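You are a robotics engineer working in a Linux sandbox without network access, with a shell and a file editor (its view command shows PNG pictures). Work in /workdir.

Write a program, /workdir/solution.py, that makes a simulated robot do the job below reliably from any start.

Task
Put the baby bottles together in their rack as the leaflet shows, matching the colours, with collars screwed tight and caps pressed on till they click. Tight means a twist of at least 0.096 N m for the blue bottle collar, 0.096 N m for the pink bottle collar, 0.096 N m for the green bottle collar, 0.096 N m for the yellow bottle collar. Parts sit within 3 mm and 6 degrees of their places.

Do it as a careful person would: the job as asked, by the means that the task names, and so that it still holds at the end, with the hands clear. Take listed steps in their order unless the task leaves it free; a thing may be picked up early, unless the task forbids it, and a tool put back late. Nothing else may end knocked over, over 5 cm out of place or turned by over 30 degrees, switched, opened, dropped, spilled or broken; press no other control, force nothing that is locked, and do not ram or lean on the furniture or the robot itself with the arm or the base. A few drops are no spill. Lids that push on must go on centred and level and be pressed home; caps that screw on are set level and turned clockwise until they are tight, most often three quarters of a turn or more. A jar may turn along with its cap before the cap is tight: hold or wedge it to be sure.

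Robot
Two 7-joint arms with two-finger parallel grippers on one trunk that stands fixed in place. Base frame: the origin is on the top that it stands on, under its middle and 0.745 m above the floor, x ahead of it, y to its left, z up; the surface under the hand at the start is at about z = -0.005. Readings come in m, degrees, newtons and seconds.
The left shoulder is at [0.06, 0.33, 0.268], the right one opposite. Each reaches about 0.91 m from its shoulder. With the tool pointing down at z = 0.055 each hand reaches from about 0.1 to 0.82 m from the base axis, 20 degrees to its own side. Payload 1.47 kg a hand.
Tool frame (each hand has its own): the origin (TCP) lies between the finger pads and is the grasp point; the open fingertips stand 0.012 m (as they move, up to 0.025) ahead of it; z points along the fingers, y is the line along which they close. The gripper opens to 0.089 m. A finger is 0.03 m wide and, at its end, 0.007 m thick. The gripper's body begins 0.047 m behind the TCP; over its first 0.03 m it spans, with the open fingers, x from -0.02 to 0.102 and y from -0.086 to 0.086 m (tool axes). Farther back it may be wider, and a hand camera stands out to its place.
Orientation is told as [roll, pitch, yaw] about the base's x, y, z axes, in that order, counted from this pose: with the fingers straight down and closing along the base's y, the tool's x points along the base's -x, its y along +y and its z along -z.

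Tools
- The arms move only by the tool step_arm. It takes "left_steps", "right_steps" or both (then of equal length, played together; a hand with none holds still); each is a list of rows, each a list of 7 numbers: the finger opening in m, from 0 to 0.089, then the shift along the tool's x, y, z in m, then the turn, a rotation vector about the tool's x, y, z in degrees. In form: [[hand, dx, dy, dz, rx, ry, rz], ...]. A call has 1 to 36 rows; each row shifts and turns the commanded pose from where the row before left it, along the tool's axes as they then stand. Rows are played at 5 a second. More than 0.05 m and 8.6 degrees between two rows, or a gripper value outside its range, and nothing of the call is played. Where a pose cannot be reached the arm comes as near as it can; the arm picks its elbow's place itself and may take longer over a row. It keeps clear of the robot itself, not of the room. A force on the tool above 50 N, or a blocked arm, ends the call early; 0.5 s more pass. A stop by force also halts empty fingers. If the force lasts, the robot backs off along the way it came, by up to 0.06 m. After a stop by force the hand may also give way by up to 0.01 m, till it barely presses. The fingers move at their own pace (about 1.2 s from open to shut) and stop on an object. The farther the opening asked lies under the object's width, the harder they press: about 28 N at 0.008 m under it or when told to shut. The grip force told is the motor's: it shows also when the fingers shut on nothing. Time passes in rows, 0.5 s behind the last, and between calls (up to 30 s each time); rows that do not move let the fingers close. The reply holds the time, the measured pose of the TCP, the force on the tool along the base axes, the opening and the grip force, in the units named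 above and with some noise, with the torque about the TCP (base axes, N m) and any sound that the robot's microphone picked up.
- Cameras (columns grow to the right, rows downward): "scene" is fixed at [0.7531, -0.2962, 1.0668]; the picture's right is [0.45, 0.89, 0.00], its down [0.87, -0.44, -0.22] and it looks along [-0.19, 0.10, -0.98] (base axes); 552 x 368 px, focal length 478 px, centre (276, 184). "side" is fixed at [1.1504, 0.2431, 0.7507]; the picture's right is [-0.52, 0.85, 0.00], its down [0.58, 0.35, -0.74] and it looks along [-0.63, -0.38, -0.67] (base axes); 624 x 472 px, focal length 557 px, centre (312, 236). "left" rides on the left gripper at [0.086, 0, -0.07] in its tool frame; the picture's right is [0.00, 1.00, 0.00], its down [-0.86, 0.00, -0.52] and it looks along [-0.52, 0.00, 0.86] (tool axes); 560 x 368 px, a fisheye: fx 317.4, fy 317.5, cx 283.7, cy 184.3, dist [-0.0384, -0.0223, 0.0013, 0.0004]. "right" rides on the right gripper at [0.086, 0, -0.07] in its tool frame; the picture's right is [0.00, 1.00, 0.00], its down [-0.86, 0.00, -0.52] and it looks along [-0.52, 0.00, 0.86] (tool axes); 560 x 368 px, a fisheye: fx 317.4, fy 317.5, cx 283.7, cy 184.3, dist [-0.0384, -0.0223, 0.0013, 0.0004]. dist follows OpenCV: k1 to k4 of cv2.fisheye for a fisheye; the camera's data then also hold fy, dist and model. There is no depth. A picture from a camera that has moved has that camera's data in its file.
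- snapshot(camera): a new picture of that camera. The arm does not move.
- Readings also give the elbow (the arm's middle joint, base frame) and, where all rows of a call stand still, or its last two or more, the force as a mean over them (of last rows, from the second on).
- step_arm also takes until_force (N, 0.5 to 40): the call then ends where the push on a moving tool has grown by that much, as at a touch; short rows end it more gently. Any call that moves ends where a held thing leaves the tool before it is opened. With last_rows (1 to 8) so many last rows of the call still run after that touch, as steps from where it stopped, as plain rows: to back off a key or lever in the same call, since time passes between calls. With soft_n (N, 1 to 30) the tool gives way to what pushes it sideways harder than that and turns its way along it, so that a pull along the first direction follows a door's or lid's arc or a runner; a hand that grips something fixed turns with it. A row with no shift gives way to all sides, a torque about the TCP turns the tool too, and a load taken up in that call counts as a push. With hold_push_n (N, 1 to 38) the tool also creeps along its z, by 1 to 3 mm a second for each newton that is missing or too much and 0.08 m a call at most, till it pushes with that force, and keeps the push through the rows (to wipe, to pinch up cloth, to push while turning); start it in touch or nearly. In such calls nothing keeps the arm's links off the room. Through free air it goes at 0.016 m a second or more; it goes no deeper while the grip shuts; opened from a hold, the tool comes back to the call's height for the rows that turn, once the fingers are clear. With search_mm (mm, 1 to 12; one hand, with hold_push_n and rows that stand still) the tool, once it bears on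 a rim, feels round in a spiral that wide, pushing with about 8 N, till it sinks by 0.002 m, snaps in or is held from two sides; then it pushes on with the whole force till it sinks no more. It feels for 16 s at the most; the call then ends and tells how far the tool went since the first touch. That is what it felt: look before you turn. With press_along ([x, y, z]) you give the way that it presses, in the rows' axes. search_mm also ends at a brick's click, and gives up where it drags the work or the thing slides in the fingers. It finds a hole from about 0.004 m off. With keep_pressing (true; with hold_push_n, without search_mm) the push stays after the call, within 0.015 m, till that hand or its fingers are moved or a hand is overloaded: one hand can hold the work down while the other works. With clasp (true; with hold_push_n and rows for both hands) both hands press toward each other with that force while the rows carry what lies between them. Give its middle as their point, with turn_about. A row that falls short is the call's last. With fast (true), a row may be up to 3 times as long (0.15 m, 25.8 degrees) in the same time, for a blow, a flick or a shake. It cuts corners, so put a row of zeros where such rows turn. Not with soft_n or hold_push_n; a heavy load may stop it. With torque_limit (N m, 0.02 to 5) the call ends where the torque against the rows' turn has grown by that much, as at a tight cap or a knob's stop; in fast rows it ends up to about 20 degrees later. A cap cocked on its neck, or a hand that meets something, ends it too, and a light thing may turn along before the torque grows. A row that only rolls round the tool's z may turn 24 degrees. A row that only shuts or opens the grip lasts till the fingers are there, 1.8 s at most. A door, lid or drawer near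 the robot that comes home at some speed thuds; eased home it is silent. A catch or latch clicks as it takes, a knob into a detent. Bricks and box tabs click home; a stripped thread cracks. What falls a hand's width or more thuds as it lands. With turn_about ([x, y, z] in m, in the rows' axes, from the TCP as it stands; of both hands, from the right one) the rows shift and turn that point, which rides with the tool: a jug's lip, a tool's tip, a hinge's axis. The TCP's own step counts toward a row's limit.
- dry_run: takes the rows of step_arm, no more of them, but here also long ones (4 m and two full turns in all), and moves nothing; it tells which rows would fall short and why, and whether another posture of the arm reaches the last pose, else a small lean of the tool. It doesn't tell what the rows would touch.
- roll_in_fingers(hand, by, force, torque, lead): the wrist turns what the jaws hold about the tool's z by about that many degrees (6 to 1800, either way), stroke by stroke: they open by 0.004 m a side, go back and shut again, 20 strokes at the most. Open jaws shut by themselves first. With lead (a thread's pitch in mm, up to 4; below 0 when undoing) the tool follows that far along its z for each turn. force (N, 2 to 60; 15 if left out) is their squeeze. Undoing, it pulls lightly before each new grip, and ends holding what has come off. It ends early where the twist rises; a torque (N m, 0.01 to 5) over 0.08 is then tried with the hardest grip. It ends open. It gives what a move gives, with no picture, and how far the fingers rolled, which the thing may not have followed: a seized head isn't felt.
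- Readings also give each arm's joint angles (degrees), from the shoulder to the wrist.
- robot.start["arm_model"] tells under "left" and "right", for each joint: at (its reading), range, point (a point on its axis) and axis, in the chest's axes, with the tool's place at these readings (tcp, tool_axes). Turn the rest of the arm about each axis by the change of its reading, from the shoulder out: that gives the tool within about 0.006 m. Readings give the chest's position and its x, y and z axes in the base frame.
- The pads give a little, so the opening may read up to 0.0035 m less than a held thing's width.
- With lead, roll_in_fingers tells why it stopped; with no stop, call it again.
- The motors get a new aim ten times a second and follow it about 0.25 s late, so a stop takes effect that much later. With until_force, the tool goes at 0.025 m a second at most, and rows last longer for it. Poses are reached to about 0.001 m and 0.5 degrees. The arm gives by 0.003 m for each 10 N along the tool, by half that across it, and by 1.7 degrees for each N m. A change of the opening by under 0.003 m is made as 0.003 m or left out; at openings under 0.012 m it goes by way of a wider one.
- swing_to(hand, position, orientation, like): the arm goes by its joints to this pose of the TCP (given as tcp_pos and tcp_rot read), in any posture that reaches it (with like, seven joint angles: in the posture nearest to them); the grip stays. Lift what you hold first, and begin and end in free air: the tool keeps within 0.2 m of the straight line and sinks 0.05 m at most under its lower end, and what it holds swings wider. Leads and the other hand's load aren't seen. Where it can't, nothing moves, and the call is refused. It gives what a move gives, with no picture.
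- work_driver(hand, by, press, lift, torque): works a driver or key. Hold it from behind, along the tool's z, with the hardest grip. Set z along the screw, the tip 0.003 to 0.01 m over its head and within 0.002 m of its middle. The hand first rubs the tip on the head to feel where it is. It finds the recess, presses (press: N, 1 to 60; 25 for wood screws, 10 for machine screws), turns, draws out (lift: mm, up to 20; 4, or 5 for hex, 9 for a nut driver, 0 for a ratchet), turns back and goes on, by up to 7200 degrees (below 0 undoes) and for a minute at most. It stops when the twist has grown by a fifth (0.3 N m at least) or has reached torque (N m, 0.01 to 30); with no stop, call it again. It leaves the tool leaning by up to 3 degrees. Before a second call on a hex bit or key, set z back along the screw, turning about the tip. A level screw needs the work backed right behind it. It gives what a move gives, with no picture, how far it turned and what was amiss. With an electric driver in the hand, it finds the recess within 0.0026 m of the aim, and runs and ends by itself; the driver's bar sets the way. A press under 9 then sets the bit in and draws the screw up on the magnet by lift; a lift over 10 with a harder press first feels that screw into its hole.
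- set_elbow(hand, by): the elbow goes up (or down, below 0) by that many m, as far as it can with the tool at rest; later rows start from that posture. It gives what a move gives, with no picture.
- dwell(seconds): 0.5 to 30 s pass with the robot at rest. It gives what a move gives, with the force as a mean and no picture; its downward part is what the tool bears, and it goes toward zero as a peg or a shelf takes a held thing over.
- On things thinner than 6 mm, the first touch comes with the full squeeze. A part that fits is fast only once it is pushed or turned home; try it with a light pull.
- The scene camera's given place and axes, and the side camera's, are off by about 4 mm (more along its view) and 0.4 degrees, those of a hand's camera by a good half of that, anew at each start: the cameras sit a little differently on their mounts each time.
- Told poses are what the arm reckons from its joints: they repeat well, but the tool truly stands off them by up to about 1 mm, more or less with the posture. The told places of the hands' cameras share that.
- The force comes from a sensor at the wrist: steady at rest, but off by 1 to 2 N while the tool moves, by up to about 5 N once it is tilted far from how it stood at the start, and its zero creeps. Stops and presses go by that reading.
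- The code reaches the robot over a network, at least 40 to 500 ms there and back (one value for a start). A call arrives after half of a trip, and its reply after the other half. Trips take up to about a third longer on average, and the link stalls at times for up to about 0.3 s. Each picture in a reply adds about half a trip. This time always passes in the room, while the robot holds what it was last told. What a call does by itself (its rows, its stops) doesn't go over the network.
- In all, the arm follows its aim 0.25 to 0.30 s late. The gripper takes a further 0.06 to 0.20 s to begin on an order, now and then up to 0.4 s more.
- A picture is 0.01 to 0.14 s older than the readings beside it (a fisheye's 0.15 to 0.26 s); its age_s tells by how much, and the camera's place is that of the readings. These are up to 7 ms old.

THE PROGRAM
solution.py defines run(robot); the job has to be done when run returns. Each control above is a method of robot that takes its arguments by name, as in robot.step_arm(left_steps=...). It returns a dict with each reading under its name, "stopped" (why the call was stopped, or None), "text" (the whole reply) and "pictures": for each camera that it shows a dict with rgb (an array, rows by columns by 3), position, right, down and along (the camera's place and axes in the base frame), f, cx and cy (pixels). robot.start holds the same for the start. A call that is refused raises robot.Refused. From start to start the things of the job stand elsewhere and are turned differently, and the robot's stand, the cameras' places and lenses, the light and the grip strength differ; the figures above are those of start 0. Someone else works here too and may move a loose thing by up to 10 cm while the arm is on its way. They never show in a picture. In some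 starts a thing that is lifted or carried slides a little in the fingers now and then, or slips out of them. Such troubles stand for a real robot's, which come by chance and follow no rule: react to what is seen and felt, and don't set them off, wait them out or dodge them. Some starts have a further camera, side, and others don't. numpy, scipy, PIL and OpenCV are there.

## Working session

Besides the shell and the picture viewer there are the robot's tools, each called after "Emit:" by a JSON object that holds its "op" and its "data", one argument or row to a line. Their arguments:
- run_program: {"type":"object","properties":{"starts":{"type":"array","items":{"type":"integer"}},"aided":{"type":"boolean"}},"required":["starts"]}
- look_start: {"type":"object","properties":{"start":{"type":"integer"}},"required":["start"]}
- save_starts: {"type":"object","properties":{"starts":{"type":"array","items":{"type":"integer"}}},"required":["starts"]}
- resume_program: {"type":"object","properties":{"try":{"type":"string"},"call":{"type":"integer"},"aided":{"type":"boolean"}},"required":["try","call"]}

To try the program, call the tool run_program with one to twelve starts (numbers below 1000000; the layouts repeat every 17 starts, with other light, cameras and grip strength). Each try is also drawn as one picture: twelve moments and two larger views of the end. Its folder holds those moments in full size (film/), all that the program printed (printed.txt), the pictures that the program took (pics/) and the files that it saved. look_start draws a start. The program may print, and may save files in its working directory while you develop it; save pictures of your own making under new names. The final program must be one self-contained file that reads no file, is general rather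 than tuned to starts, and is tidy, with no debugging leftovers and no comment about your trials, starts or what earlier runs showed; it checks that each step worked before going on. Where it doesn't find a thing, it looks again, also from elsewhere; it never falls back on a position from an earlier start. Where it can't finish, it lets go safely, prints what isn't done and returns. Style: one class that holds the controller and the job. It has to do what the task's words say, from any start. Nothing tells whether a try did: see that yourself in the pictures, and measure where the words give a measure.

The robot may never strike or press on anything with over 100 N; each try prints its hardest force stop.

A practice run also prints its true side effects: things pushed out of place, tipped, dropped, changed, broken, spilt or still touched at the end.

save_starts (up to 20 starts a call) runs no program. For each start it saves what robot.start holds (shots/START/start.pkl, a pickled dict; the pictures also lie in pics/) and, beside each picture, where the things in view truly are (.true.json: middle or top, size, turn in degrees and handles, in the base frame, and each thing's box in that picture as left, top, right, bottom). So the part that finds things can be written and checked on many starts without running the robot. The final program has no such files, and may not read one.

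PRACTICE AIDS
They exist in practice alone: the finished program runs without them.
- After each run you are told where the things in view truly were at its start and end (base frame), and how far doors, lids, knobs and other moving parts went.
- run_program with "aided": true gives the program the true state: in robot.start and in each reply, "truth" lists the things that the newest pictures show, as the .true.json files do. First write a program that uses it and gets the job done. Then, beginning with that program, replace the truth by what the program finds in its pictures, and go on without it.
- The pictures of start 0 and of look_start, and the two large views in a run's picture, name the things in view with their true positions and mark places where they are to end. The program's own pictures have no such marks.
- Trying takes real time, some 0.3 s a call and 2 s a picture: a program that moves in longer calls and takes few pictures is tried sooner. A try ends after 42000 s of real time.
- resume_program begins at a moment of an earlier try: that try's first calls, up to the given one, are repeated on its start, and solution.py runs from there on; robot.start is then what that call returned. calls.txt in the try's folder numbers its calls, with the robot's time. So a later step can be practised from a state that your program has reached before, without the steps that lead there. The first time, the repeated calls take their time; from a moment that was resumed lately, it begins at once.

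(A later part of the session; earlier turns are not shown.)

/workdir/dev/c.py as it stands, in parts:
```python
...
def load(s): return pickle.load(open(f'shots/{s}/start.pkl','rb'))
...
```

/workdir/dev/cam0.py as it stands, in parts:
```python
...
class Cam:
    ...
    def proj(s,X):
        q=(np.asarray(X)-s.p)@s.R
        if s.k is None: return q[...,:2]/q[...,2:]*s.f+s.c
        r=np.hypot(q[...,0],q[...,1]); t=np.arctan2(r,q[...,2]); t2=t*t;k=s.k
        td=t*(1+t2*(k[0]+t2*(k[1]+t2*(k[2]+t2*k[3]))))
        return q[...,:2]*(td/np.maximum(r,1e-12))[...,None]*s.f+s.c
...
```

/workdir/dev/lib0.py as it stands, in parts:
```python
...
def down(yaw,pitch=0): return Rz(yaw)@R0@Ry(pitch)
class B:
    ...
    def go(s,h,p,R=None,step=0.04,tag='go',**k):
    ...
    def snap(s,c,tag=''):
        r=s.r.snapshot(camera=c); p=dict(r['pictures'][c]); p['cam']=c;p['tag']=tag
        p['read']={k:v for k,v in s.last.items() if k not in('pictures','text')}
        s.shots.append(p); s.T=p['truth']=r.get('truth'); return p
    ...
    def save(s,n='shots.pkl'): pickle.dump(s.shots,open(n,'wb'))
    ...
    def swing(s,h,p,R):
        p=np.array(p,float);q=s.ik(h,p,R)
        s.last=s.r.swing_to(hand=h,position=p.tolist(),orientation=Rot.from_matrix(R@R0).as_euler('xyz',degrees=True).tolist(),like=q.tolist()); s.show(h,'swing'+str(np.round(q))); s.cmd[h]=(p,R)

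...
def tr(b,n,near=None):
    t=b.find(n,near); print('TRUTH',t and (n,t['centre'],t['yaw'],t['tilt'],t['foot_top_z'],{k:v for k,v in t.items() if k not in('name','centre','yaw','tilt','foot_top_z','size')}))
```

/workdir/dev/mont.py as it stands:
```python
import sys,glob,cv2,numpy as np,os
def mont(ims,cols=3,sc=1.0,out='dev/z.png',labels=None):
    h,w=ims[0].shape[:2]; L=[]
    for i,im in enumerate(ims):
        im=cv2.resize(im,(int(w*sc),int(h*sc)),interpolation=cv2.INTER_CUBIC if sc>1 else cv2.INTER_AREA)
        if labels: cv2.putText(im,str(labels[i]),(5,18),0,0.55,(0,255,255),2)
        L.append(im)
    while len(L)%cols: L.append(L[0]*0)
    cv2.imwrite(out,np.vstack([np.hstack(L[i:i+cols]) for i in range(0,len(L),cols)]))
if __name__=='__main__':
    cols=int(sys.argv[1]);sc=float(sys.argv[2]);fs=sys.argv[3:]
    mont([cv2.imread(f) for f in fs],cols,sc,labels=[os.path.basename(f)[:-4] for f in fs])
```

```bash
cd /workdir; df -h . /tmp; cat dev/lib0.py - > solution.py <<'E'
def run(robot):
    b=B(robot)
    def campose(c,yaw,pitch):
        R=down(yaw,pitch); return np.array(c)-R@np.array([0.086,0,-0.07]),R
    b.swing('left',[0.38,0.55,0.33],down(200)); b.swing('right',[0.38,-0.55,0.33],down(160))
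    b.snap('scene','survey')
    for h,s in (('left',1),('right',-1)):
        for x,y in ((0.44,0.38),(0.44,0.12),(0.66,0.12),(0.66,0.38)):
            b.go(h,*campose([x,s*y,0.40],180,31)); b.snap(h,'survey')
        for yaw in (180-100,180,180+100):
            b.swing(h,*campose([0.5+(0.06 if yaw==180 else 0),s*0.03+0.12*np.sin(np.radians(yaw+180)),0.27],yaw-s*30,0)); b.snap(h,'rack')
        b.swing(h,[0.38,s*0.55,0.33],down(180+s*20))
    b.save()
E
```

```text
Filesystem      Size  Used Avail Use% Mounted on
/dev/vda        252G  1.6G   80G   2% /
/dev/vda        252G  1.6G   80G   2% /
```

Emit:
{"op": "run_program", "data": {
  "starts": [0,4,6],
  "aided": true
}}

```text
start 0: the program ran to its end; ended at 54 s after 33 calls; force stops 0; side effects: none; picture: runs/013_start0/film.png
truly, at the start (base frame, m): blue baby bottle middle [0.398, -0.36, 0.054], turned -20.0 degrees; bottle teat middle [0.649, -0.471, 0.016], turned -109.0 degrees; pink baby bottle middle [0.729, 0.12, 0.054], turned 67.0 degrees; bottle teat middle [0.624, -0.151, 0.025], turned -141.0 degrees; green baby bottle middle [0.61, 0.101, 0.054], turned 37.0 degrees; bottle teat middle [0.634, -0.075, 0.025], turned -163.0 degrees; yellow baby bottle middle [0.707, -0.321, 0.045], turned -22.0 degrees; bottle teat middle [0.718, -0.241, 0.016], turned 175.0 degrees; blue bottle collar middle [0.679, -0.008, 0.014], turned 168.0 degrees; blue bottle cap middle [0.391, -0.465, 0.023], turned -25.0 degrees; pink bottle collar middle [0.398, -0.201, 0.014], turned -152.0 degrees; pink bottle cap middle [0.389, 0.225, 0.016], turned 108.0 degrees; green bottle collar middle [0.573, -0.246, 0.014], turned -99.0 degrees; green bottle cap middle [0.563, -0.476,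 0.025], turned -19.0 degrees; yellow bottle collar middle [0.781, -0.02, 0.005], turned -142.0 degrees; yellow bottle cap middle [0.749, -0.102, 0.016], turned 97.0 degrees
truly, at the end (base frame, m): blue baby bottle middle [0.398, -0.36, 0.054], turned -20.0 degrees; bottle teat middle [0.649, -0.471, 0.016], turned -109.0 degrees; pink baby bottle middle [0.729, 0.12, 0.054], turned 67.0 degrees; bottle teat middle [0.624, -0.151, 0.025], turned -141.0 degrees; green baby bottle middle [0.61, 0.101, 0.054], turned 37.0 degrees; bottle teat middle [0.634, -0.075, 0.025], turned -163.0 degrees; yellow baby bottle middle [0.707, -0.321, 0.045], turned -22.0 degrees; bottle teat middle [0.718, -0.241, 0.016], turned 175.0 degrees; blue bottle collar middle [0.679, -0.008, 0.014], turned 168.0 degrees; blue bottle cap middle [0.391, -0.465, 0.023], turned -25.0 degrees; pink bottle collar middle [0.398, -0.201, 0.014], turned -152.0 degrees; pink bottle cap middle [0.389, 0.225, 0.016], turned 108.0 degrees; green bottle collar middle [0.573, -0.246, 0.014], turned -99.0 degrees; green bottle cap middle [0.563, -0.476, 0.025], turned -19.0 degrees; yellow bottle collar middle [0.781, -0.02, 0.005], turned -142.0 degrees; yellow bottle cap middle [0.749, -0.102, 0.016], turned 97.0 degrees
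-0.03, -0.02, -0.02] w 0.0887 0.0 [-58.8, -5.7, 52.0, 121.8, 14.7, 31.6, -16.1] None []
swing[ 35.  28.   0.  83.   0.  68. -95.] t 20.9 left [0.5556, -0.0228, 0.2001] [0.1, 0.0, 49.9] F [0.0, 0.3, -0.3] T [-0.05, 0.0, 0.01] w 0.0887 0.1 [35.3, 28.5, 0.2, 83.1, -0.1, 68.6, -94.6] None []
swing[ 31.   7.   0. 114.   0.  60.   1.] t 23.9 left [0.4853, 0.0733, 0.2005] [0.1, 0.1, 150.1] F [0.0, 0.0, -0.1] T [-0.01, 0.0, -0.01] w 0.0887 0.0 [35.7, 6.6, -4.8, 113.8, 0.7, 59.5, 0.7] None []
swing[ 33.   5.   0. 116.   0.  59. 103.] t 27.1 left [0.4701, 0.0674, 0.1995] [0.1, 0.1, -110.2] F [0.3, 0.2, -0.1] T [-0.03, 0.05, -0.01] w 0.0887 0.1 [39.6, 4.8, -7.1, 116.1, 0.6, 59.0, 102.0] None []
swing[-34. -18.   0. 118.   0.  79. -14.] t 30.6 left [0.3791, 0.5505, 0.33] [0.0, 0.0, -160.2] F [0.1, 0.5, -0.5] T [-0.07, 0.02, -0.01] w 0.0887 0.1 [-34.2, -17.7, -0.4, 118.2, -0.1, 79.5, -14.7] None []
go[ 0.4023 -0.38    0.2957] t 32.3 right [0.4017, -0.3796, 0.2954] [0.0, 30.9, 179.8] F [-0.3, -0.9, 0.2] T [0.14, 0.01, 0.08] w 0.0887 0.0 [-18.2, -51.4, 6.4, 157.4, 16.5, 44.5, -21.5] None []
go[ 0.4023 -0.12    0.2957] t 35.5 right [0.4029, -0.1212, 0.2963] [0.0, 30.9, 180.0] F [-0.3, -0.8, 0.3] T [0.13, 0.0, 0.06] w 0.0887 0.1 [-13.7, -48.6, 45.0, 145.2, 25.4, 45.9, 14.7] None []
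go[ 0.6223 -0.12    0.2957] t 38.6 right [0.6218, -0.1201, 0.2953] [-0.1, 30.9, -180.0] F [-0.1, -0.8, 0.5] T [0.12, 0.04, 0.06] w 0.0887 0.1 [-85.4, -15.0, 104.0, 112.3, 5.3, 35.0, 19.2] None []
go[ 0.6223 -0.38    0.2957] t 41.0 right [0.6221, -0.3799, 0.2953] [-0.2, 30.9, -179.9] F [-0.4, -0.9, 0.3] T [0.14, -0.03, 0.07] w 0.0887 0.1 [-58.9, -5.6, 52.1, 121.6, 14.7, 31.7, -16.4] None []
swing[ 33.   5.   0. 116.  -0.  59. 103.] t 44.5 right [0.4703, -0.0671, 0.1998] [0.0, 0.1, 110.1] F [-0.1, 0.0, 0.0] T [0.01, -0.01, 0.0] w 0.0887 0.0 [30.0, 5.0, 2.7, 115.8, -0.4, 59.3, 102.8] None []
swing[ 31.   7.   0. 114.  -0.  60.   1.] t 47.6 right [0.4854, -0.0728, 0.1995] [0.0, -0.2, -150.0] F [-0.1, 0.2, 0.2] T [-0.01, -0.01, 0.0] w 0.0887 0.0 [31.7, 6.9, -0.5, 113.5, 0.1, 59.9, 1.1] None []
swing[ 35.  28.   0.  83.  -0.  68. -95.] t 50.7 right [0.5548, 0.0223, 0.1989] [-0.2, 0.1, -50.0] F [-0.4, -0.1, -0.5] T [0.02, -0.04, 0.01] w 0.0887 0.0 [34.9, 28.4, 0.7, 83.4, -0.3, 68.4, -94.3] None []
swing[-35. -18.   0. 118.  -0.  79. -15.] t 54.2 right [0.3808, -0.5494, 0.3304] [0.1, -0.2, 159.9] F [-0.2, -0.1, -0.1] T [0.03, -0.03, 0.0] w 0.0887 0.0 [-35.4, -17.4, 0.9, 117.8, 0.1, 79.8, -14.4] None []

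start 4: the program ran to its end; ended at 56 s after 33 calls; force stops 0; side effects: none; picture: runs/013_start4/film.png
truly, at the start (base frame, m): blue baby bottle middle [0.487, -0.223, 0.05], turned -135.0 degrees; bottle teat middle [0.665, -0.333, 0.016], turned -34.0 degrees; pink baby bottle middle [0.263, 0.359, 0.016], turned 92.0 degrees; bottle teat middle [0.606, 0.036, 0.021], turned -108.0 degrees; green baby bottle middle [0.445, 0.26, 0.05], turned 85.0 degrees; bottle teat middle [0.565, 0.096, 0.021], turned 15.0 degrees; yellow baby bottle middle [0.361, -0.205, 0.039], turned -11.0 degrees; bottle teat middle [0.588, 0.349, 0.021], turned -74.0 degrees; blue bottle collar middle [0.593, 0.194, 0.01], turned -2.0 degrees; blue bottle cap middle [0.727, -0.323, 0.012], turned -86.0 degrees; pink bottle collar middle [0.562, -0.18, 0.01], turned 97.0 degrees; pink bottle cap middle [0.688, 0.277, 0.012], turned 39.0 degrees; green bottle collar middle [0.629, -0.056, 0.01], turned 89.0 degrees; green bottle cap middle [0.73, -0.193, 0.012], turned -155.0 degrees; yellow bottle collar middle [0.353, 0.238, 0.008], turned -166.0 degrees; yellow bottle cap middle [0.68, 0.148, 0.012], turned 51.0 degrees
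truly, at the end (base frame, m): blue baby bottle middle [0.487, -0.223, 0.05], turned -135.0 degrees; bottle teat middle [0.665, -0.333, 0.016], turned -34.0 degrees; pink baby bottle middle [0.263, 0.359, 0.016], turned 92.0 degrees; bottle teat middle [0.606, 0.036, 0.021], turned -108.0 degrees; green baby bottle middle [0.445, 0.26, 0.05], turned 85.0 degrees; bottle teat middle [0.565, 0.096, 0.021], turned 15.0 degrees; yellow baby bottle middle [0.361, -0.205, 0.039], turned -11.0 degrees; bottle teat middle [0.588, 0.349, 0.021], turned -74.0 degrees; blue bottle collar middle [0.593, 0.194, 0.01], turned -2.0 degrees; blue bottle cap middle [0.727, -0.323, 0.012], turned -86.0 degrees; pink bottle collar middle [0.562, -0.18, 0.01], turned 97.0 degrees; pink bottle cap middle [0.688, 0.277, 0.012], turned 39.0 degrees; green bottle collar middle [0.629, -0.056, 0.01], turned 89.0 degrees; green bottle cap middle [0.73, -0.193, 0.012], turned -155.0 degrees; yellow bottle collar middle [0.353, 0.238, 0.008], turned -166.0 degrees; yellow bottle cap middle [0.68, 0.148, 0.012], turned 51.0 degrees
4, 0.5] T [-0.04, 0.08, -0.04] w 0.0887 0.1 [-59.0, -5.5, 52.2, 121.6, 14.2, 31.6, -15.8] None []
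swing[ 35.  28.   0.  83.   0.  68. -95.] t 21.5 left [0.5549, -0.022, 0.1995] [0.0, 0.1, 49.8] F [-0.3, -0.2, 0.2] T [0.02, -0.04, 0.0] w 0.0887 0.1 [35.4, 28.2, 0.0, 83.7, 0.1, 68.2, -94.8] None []
swing[ 31.   7.   0. 114.   0.  60.   1.] t 24.8 left [0.4849, 0.0736, 0.1999] [0.1, 0.2, 149.8] F [0.0, 0.2, 0.2] T [-0.02, 0.0, 0.0] w 0.0887 0.1 [33.5, 6.4, -2.5, 114.0, 0.4, 59.3, 0.6] None []
swing[ 33.   5.   0. 116.   0.  59. 103.] t 28.3 left [0.4705, 0.0678, 0.2002] [-0.1, 0.1, -109.9] F [0.0, -0.1, 0.4] T [0.02, 0.01, 0.0] w 0.0887 0.0 [37.3, 5.0, -4.8, 115.8, 0.4, 59.4, 102.4] None []
swing[-35. -18.   0. 118.   0.  79. -15.] t 32.7 left [0.3804, 0.5495, 0.3304] [0.0, -0.1, -159.9] F [0.0, -0.1, 0.5] T [0.01, -0.01, 0.0] w 0.0887 0.0 [-34.7, -17.5, 0.2, 118.0, 0.0, 79.7, -14.3] None []
go[ 0.4023 -0.38    0.2957] t 34.5 right [0.4019, -0.3794, 0.2956] [0.3, 31.0, 179.9] F [0.3, 0.2, 0.4] T [-0.03, 0.08, -0.03] w 0.0887 0.0 [-18.9, -51.6, 7.1, 157.4, 17.0, 44.5, -21.8] None []
go[ 0.4023 -0.12    0.2957] t 37.2 right [0.4021, -0.1205, 0.2953] [0.2, 30.9, 179.8] F [0.0, 0.1, 0.3] T [-0.02, 0.01, -0.03] w 0.0887 0.0 [-13.9, -48.8, 45.5, 145.2, 25.4, 46.0, 15.2] None []
go[ 0.6223 -0.12    0.2957] t 39.8 right [0.6225, -0.1206, 0.2959] [0.1, 30.9, 179.8] F [0.0, 0.8, 0.2] T [-0.11, 0.01, -0.07] w 0.0887 0.0 [-85.8, -15.2, 104.3, 111.9, 5.3, 35.4, 19.5] None []
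go[ 0.6223 -0.38    0.2957] t 42.3 right [0.6218, -0.3799, 0.2959] [0.0, 31.1, -179.7] F [0.2, 0.7, 0.7] T [-0.08, 0.05, -0.06] w 0.0887 0.0 [-58.8, -5.8, 52.0, 121.8, 14.8, 31.5, -16.6] None []
swing[ 33.   5.   0. 116.  -0.  59. 103.] t 46.0 right [0.4707, -0.0671, 0.2003] [-0.1, 0.2, 110.1] F [-0.2, -0.1, 0.4] T [0.03, -0.04, -0.01] w 0.0887 0.1 [26.2, 5.0, 6.7, 115.8, -1.0, 59.3, 103.3] None []
swing[ 31.   7.   0. 114.  -0.  60.   1.] t 49.4 right [0.4856, -0.0733, 0.2002] [0.0, 0.1, -150.1] F [-0.1, 0.0, 0.0] T [-0.01, -0.02, -0.01] w 0.0887 0.1 [29.0, 6.6, 2.2, 113.8, -0.3, 59.5, 1.4] None []
swing[ 35.  28.   0.  83.  -0.  68. -95.] t 52.6 right [0.5556, 0.0218, 0.1999] [0.2, 0.0, -49.9] F [0.7, 0.0, -0.1] T [-0.01, 0.1, -0.01] w 0.0887 0.1 [34.6, 28.0, 1.0, 83.8, -0.5, 68.0, -94.4] None []
swing[-35. -18.   0. 118.  -0.  79. -15.] t 56.3 right [0.3807, -0.55, 0.3299] [0.1, -0.1, 160.0] F [0.8, 0.2, 0.4] T [-0.03, 0.11, -0.01] w 0.0887 0.1 [-34.4, -17.5, 0.1, 118.0, -0.1, 79.5, -14.3] None []

start 6: the program ran to its end; ended at 52 s after 33 calls; force stops 0; side effects: none; picture: runs/013_start6/film.png
truly, at the start (base frame, m): blue baby bottle middle [0.352, -0.223, 0.016], turned -80.0 degrees; bottle teat middle [0.684, -0.147, 0.021], turned -7.0 degrees; pink baby bottle middle [0.409, 0.159, 0.05], turned 8.0 degrees; bottle teat middle [0.661, 0.038, 0.021], turned 92.0 degrees; green baby bottle middle [0.323, 0.335, 0.041], turned -94.0 degrees; bottle teat middle [0.591, 0.035, 0.021], turned -42.0 degrees; yellow baby bottle middle [0.372, -0.36, 0.016], turned 94.0 degrees; bottle teat middle [0.641, 0.429, 0.016], turned -44.0 degrees; blue bottle collar middle [0.634, 0.252, 0.01], turned 141.0 degrees; blue bottle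 cap middle [0.509, -0.325, 0.02], turned 88.0 degrees; pink bottle collar middle [0.496, -0.185, 0.01], turned -147.0 degrees; pink bottle cap middle [0.387, 0.259, 0.019], turned -117.0 degrees; green bottle collar middle [0.667, -0.078, 0.01], turned 72.0 degrees; green bottle cap middle [0.661, -0.29, 0.021], turned 174.0 degrees; yellow bottle collar middle [0.624, 0.333, 0.01], turned -108.0 degrees; yellow bottle cap middle [0.448, 0.383, 0.021], turned -172.0 degrees
truly, at the end (base frame, m): blue baby bottle middle [0.352, -0.223, 0.016], turned -80.0 degrees; bottle teat middle [0.684, -0.147, 0.021], turned -7.0 degrees; pink baby bottle middle [0.409, 0.159, 0.05], turned 8.0 degrees; bottle teat middle [0.661, 0.038, 0.021], turned 92.0 degrees; green baby bottle middle [0.323, 0.335, 0.041], turned -94.0 degrees; bottle teat middle [0.591, 0.035, 0.021], turned -42.0 degrees; yellow baby bottle middle [0.372, -0.36, 0.016], turned 94.0 degrees; bottle teat middle [0.641, 0.429, 0.016], turned -44.0 degrees; blue bottle collar middle [0.634, 0.252, 0.01], turned 141.0 degrees; blue bottle cap middle [0.509, -0.325, 0.02], turned 88.0 degrees; pink bottle collar middle [0.496, -0.185, 0.01], turned -147.0 degrees; pink bottle cap middle [0.387, 0.259, 0.019], turned -117.0 degrees; green bottle collar middle [0.667, -0.078, 0.01], turned 72.0 degrees; green bottle cap middle [0.661, -0.29, 0.021], turned 174.0 degrees; yellow bottle collar middle [0.624, 0.333, 0.01], turned -108.0 degrees; yellow bottle cap middle [0.448, 0.383, 0.021], turned -172.0 degrees
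 [0.2, -0.1, -0.3] T [0.0, 0.0, 0.01] w 0.0888 0.0 [-59.0, -5.8, 52.3, 121.8, 14.1, 31.4, -15.7] None []
swing[ 35.  28.   0.  84.  -0.  68. -95.] t 20.3 left [0.555, -0.0226, 0.2001] [-0.2, -0.1, 50.0] F [0.3, 0.1, 0.0] T [-0.02, 0.05, 0.0] w 0.0888 0.1 [35.2, 28.1, 0.4, 83.7, -0.3, 68.0, -94.4] None []
swing[ 31.   7.   0. 114.  -0.  60.   1.] t 23.3 left [0.4857, 0.0732, 0.2005] [-0.1, -0.1, 150.0] F [0.3, 0.0, -0.3] T [0.0, 0.05, 0.0] w 0.0888 0.0 [34.1, 6.8, -3.1, 113.5, 0.3, 59.9, 0.9] None []
swing[ 33.   5.   0. 116.  -0.  59. 103.] t 26.2 left [0.4708, 0.0669, 0.2003] [0.1, -0.1, -109.8] F [0.2, 0.1, 0.0] T [-0.03, 0.03, 0.0] w 0.0888 0.0 [38.1, 4.9, -5.6, 115.8, 0.7, 59.2, 102.2] None []
swing[-35. -18.   0. 118.  -0.  79. -15.] t 29.5 left [0.3794, 0.5499, 0.3298] [0.2, 0.1, -160.0] F [0.2, 0.0, 0.1] T [0.0, 0.02, 0.0] w 0.0888 0.1 [-34.8, -17.7, 0.2, 118.3, 0.2, 79.4, -14.7] None []
go[ 0.4023 -0.38    0.2957] t 31.1 right [0.4021, -0.3798, 0.2961] [0.4, 31.0, 179.9] F [-1.2, 0.0, 0.4] T [0.02, -0.08, -0.02] w 0.0888 0.0 [-18.2, -51.5, 6.4, 157.4, 16.1, 44.3, -21.2] None []
go[ 0.4023 -0.12    0.2957] t 34.1 right [0.4028, -0.1214, 0.2963] [0.1, 30.9, 179.8] F [-1.1, 0.0, 0.5] T [0.02, -0.07, -0.02] w 0.0888 0.1 [-13.9, -48.8, 45.2, 145.2, 25.4, 46.0, 14.9] None []
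go[ 0.6223 -0.12    0.2957] t 36.2 right [0.6225, -0.1205, 0.297] [0.0, 30.8, 179.9] F [-1.2, 0.1, 0.4] T [0.01, -0.09, -0.03] w 0.0888 0.1 [-85.9, -14.9, 104.4, 111.8, 5.0, 35.5, 19.6] None []
go[ 0.6223 -0.38    0.2957] t 39.2 right [0.6223, -0.3795, 0.2954] [0.0, 30.9, -180.0] F [-1.2, 0.0, 0.4] T [0.02, -0.09, -0.02] w 0.0888 0.1 [-59.2, -5.5, 52.4, 121.6, 13.9, 31.6, -15.6] None []
swing[ 33.   5.   0. 116.   0.  59. 103.] t 43.3 right [0.4704, -0.0678, 0.2] [0.0, 0.2, 110.0] F [0.3, 0.0, 0.0] T [0.02, 0.03, 0.0] w 0.0888 0.1 [31.6, 4.9, 1.1, 115.9, -0.4, 59.2, 102.9] None []
swing[ 31.   7.   0. 114.   0.  60.   1.] t 46.2 right [0.4857, -0.073, 0.1996] [0.0, -0.1, -149.7] F [0.3, -0.1, 0.0] T [0.01, 0.04, -0.01] w 0.0888 0.1 [25.6, 6.8, 5.8, 113.6, -0.8, 59.7, 1.5] None []
swing[ 35.  28.   0.  84.   0.  68. -95.] t 49.1 right [0.5554, 0.0223, 0.2002] [-0.3, 0.0, -49.9] F [0.3, -0.1, -0.1] T [0.01, 0.04, -0.01] w 0.0888 0.0 [34.0, 28.5, 1.9, 82.9, -1.0, 68.9, -94.1] None []
swing[-35. -18.   0. 118.   0.  79. -15.] t 51.8 right [0.3792, -0.5505, 0.3294] [0.1, -0.1, 160.0] F [0.2, 0.2, -0.1] T [-0.01, 0.03, 0.0] w 0.0888 0.0 [-34.9, -17.6, 0.3, 118.2, 0.0, 79.4, -14.6] None []
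```

```bash
cd /workdir; ls runs
```

```text
002_start4
003_start0
004_start0
005_start0
006_start0
007_start0
008_start0
009_start0
010_start0
011_start0
012_start0
013_start0
013_start4
013_start6
```

```bash
cd /workdir; python3 - <<'E'
import pickle,sys,cv2
sys.path.insert(0,'dev')
from mont import mont
S=pickle.load(open('runs/013_start4/shots.pkl','rb'))
I=[1,2,3,4,5,6,8,9,10,11,12,14]
mont([S[i]['rgb'][:,:,::-1].copy() for i in I],3,1.1,labels=I)
E
```

```text
(no output)
```

View /workdir/dev/z.png

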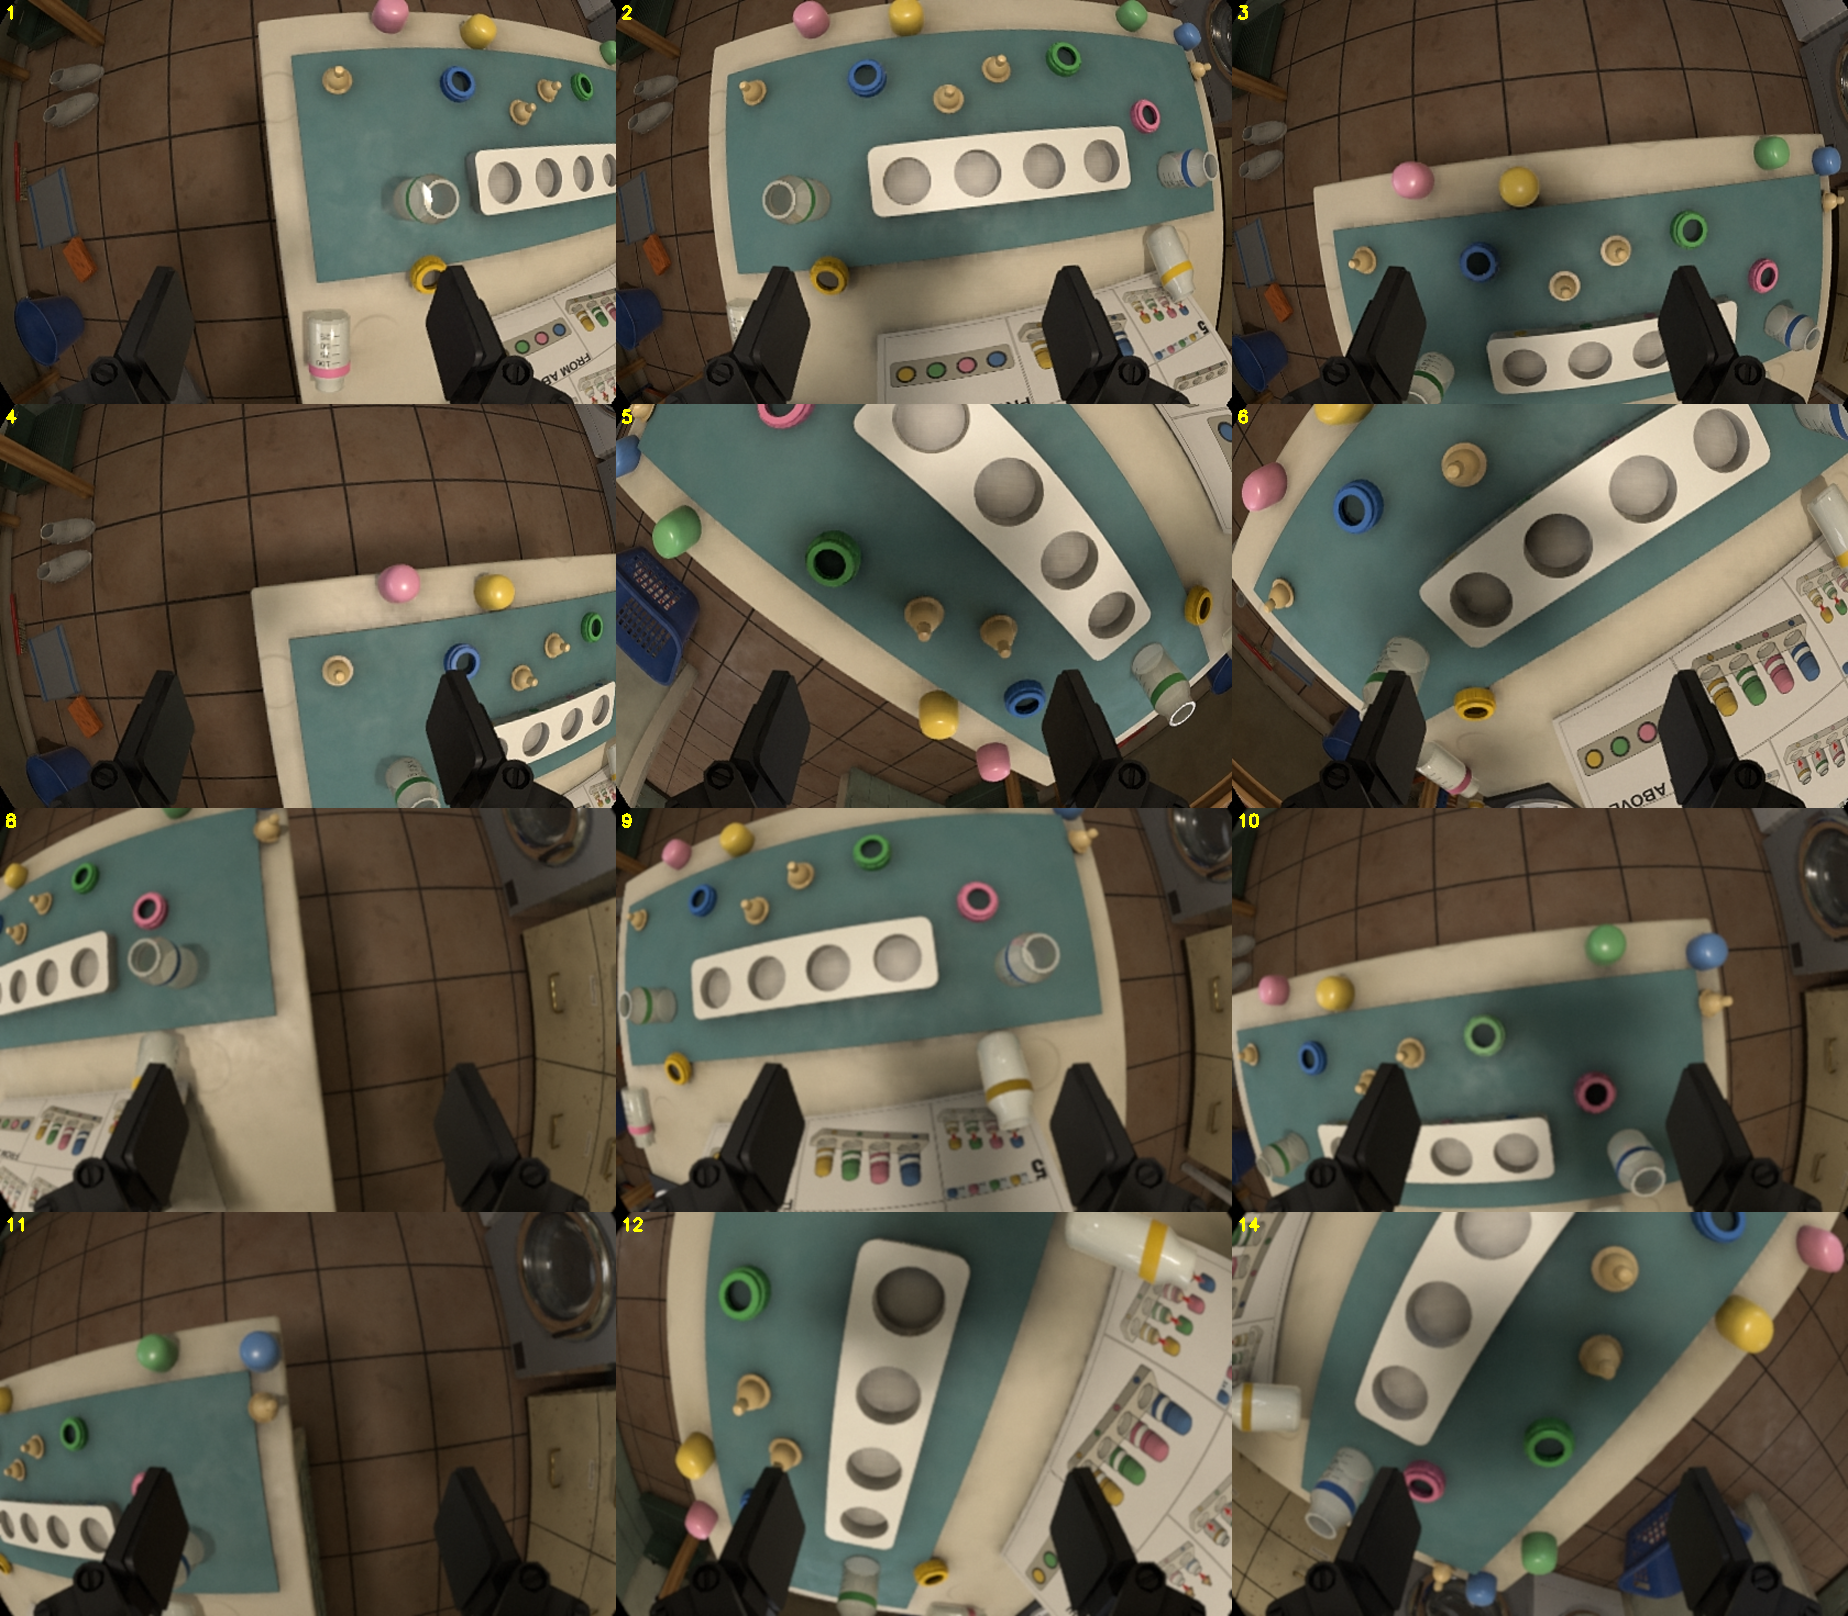

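```bash
cd /workdir; python3 - <<'E'
import pickle,sys,cv2,numpy as np
sys.path.insert(0,'dev')
from mont import mont
S=pickle.load(open('runs/006_start0/shots.pkl','rb'))
S5=pickle.load(open('runs/005_start0/shots.pkl','rb'))
L=[S[0],S[1],S[4],S5[5],S[7],S[10],S[12],S[14],S[16]]
g=lambda a:(255*(a/255.)**0.75).astype(np.uint8)
mont([g(p['rgb'][70:368,134:434,::-1]).copy() for p in L],3,2,labels=list(range(9)))
E
```

```text
(no output)
```

View /workdir/dev/z.png

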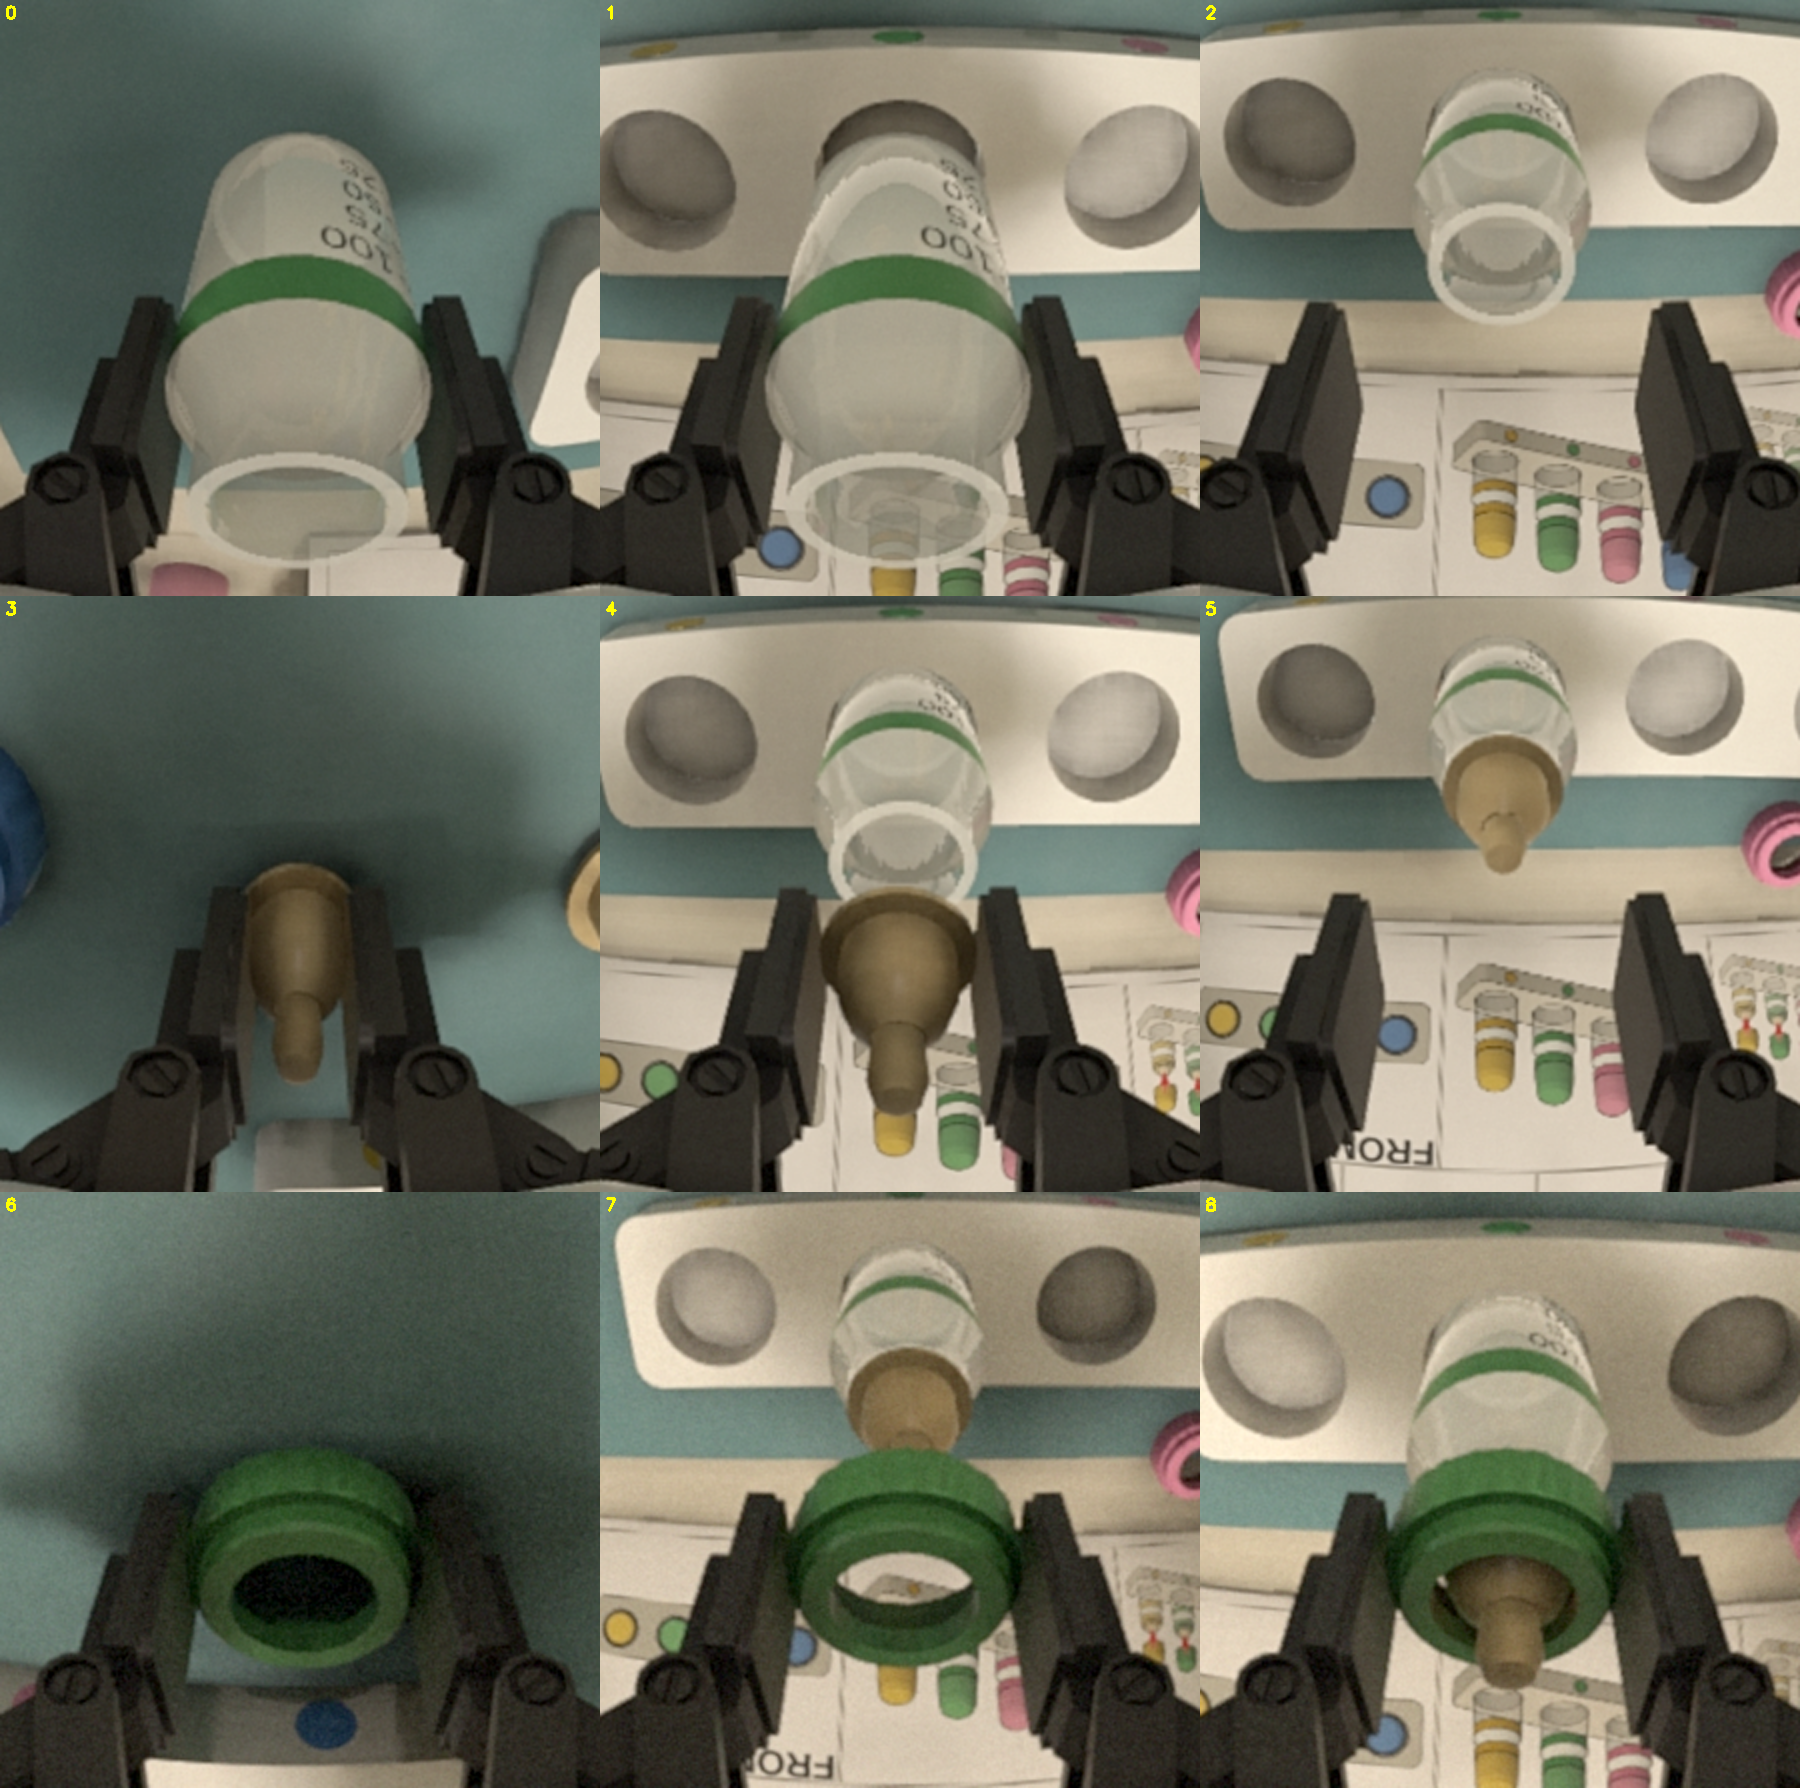

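```bash
cd /workdir; python3 - <<'E'
import pickle,sys,cv2,numpy as np
sys.path.insert(0,'dev')
from cam0 import *
from mont import mont
S=pickle.load(open('runs/012_start0/shots.pkl','rb'))
S6=pickle.load(open('runs/006_start0/shots.pkl','rb'))
def things(p):
    T=p['truth']; return T['things'] if isinstance(T,dict) else T
def rect(p,name,near=None,z0=None,H=0.06):
    L=[t for t in things(p) if t['name']==name]
    if near is not None: L.sort(key=lambda t:np.linalg.norm(np.array(t['centre'][:2])-near))
    t=L[0]; c=Cam(p); o=np.r_[t['centre'][:2],t['foot_top_z'][0]]
    d=o-c.p; print(name,t['centre'],t['foot_top_z'],np.round(d,3)); d[2]=0; d/=np.linalg.norm(d); u=np.cross(d,[0,0,1])
    z0=-0.005 if z0 is None else z0
    a,b=np.meshgrid(np.arange(-0.03,0.02999,0.0001),np.arange(z0+0.06,z0+1e-5,-0.0001))
    uv=c.proj(o+a[...,None]*u+b[...,None]*[0,0,1]).astype(np.float32)
    im=cv2.remap((255*(p['rgb'][:,:,::-1]/255.)**0.75).astype(np.uint8),uv[...,0],uv[...,1],cv2.INTER_CUBIC)
    for k in range(0,600,50):
        for j in range(0,600,50): cv2.circle(im,(k,j),1,(0,0,255),-1)
        cv2.putText(im,str(round((z0+0.06)*1000-k/10)),(2,k+4),0,0.4,(0,255,255),1)
    return im
ims=[rect(S[0],'bottle teat',[0.624,-0.151]),rect(S6[9],'bottle teat',[0.52,-0.075]),rect(S[2],'blue bottle collar'),rect(S[0],'green bottle collar'),rect(S[11],'green bottle cap'),rect(S6[5],'green baby bottle',z0=0.045)]
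mont(ims,3,1)
E
```

```text
bottle teat [0.624, -0.15, 0.025] [0.004, 0.046] [ 0.048 -0.275 -0.078]
bottle teat [0.518, -0.076, 0.129] [0.108, 0.15] [ 0.067  0.253 -0.05 ]
blue bottle collar [0.68, -0.008, 0.014] [0.004, 0.023] [ 0.086 -0.201 -0.077]
green bottle collar [0.524, -0.072, 0.107] [0.098, 0.117] [-0.052 -0.197  0.016]
green bottle cap [0.526, -0.072, 0.132] [0.111, 0.153] [-0.068 -0.265  0.029]
green baby bottle [0.519, -0.076, 0.059] [0.009, 0.108] [ 0.068  0.253 -0.149]
```

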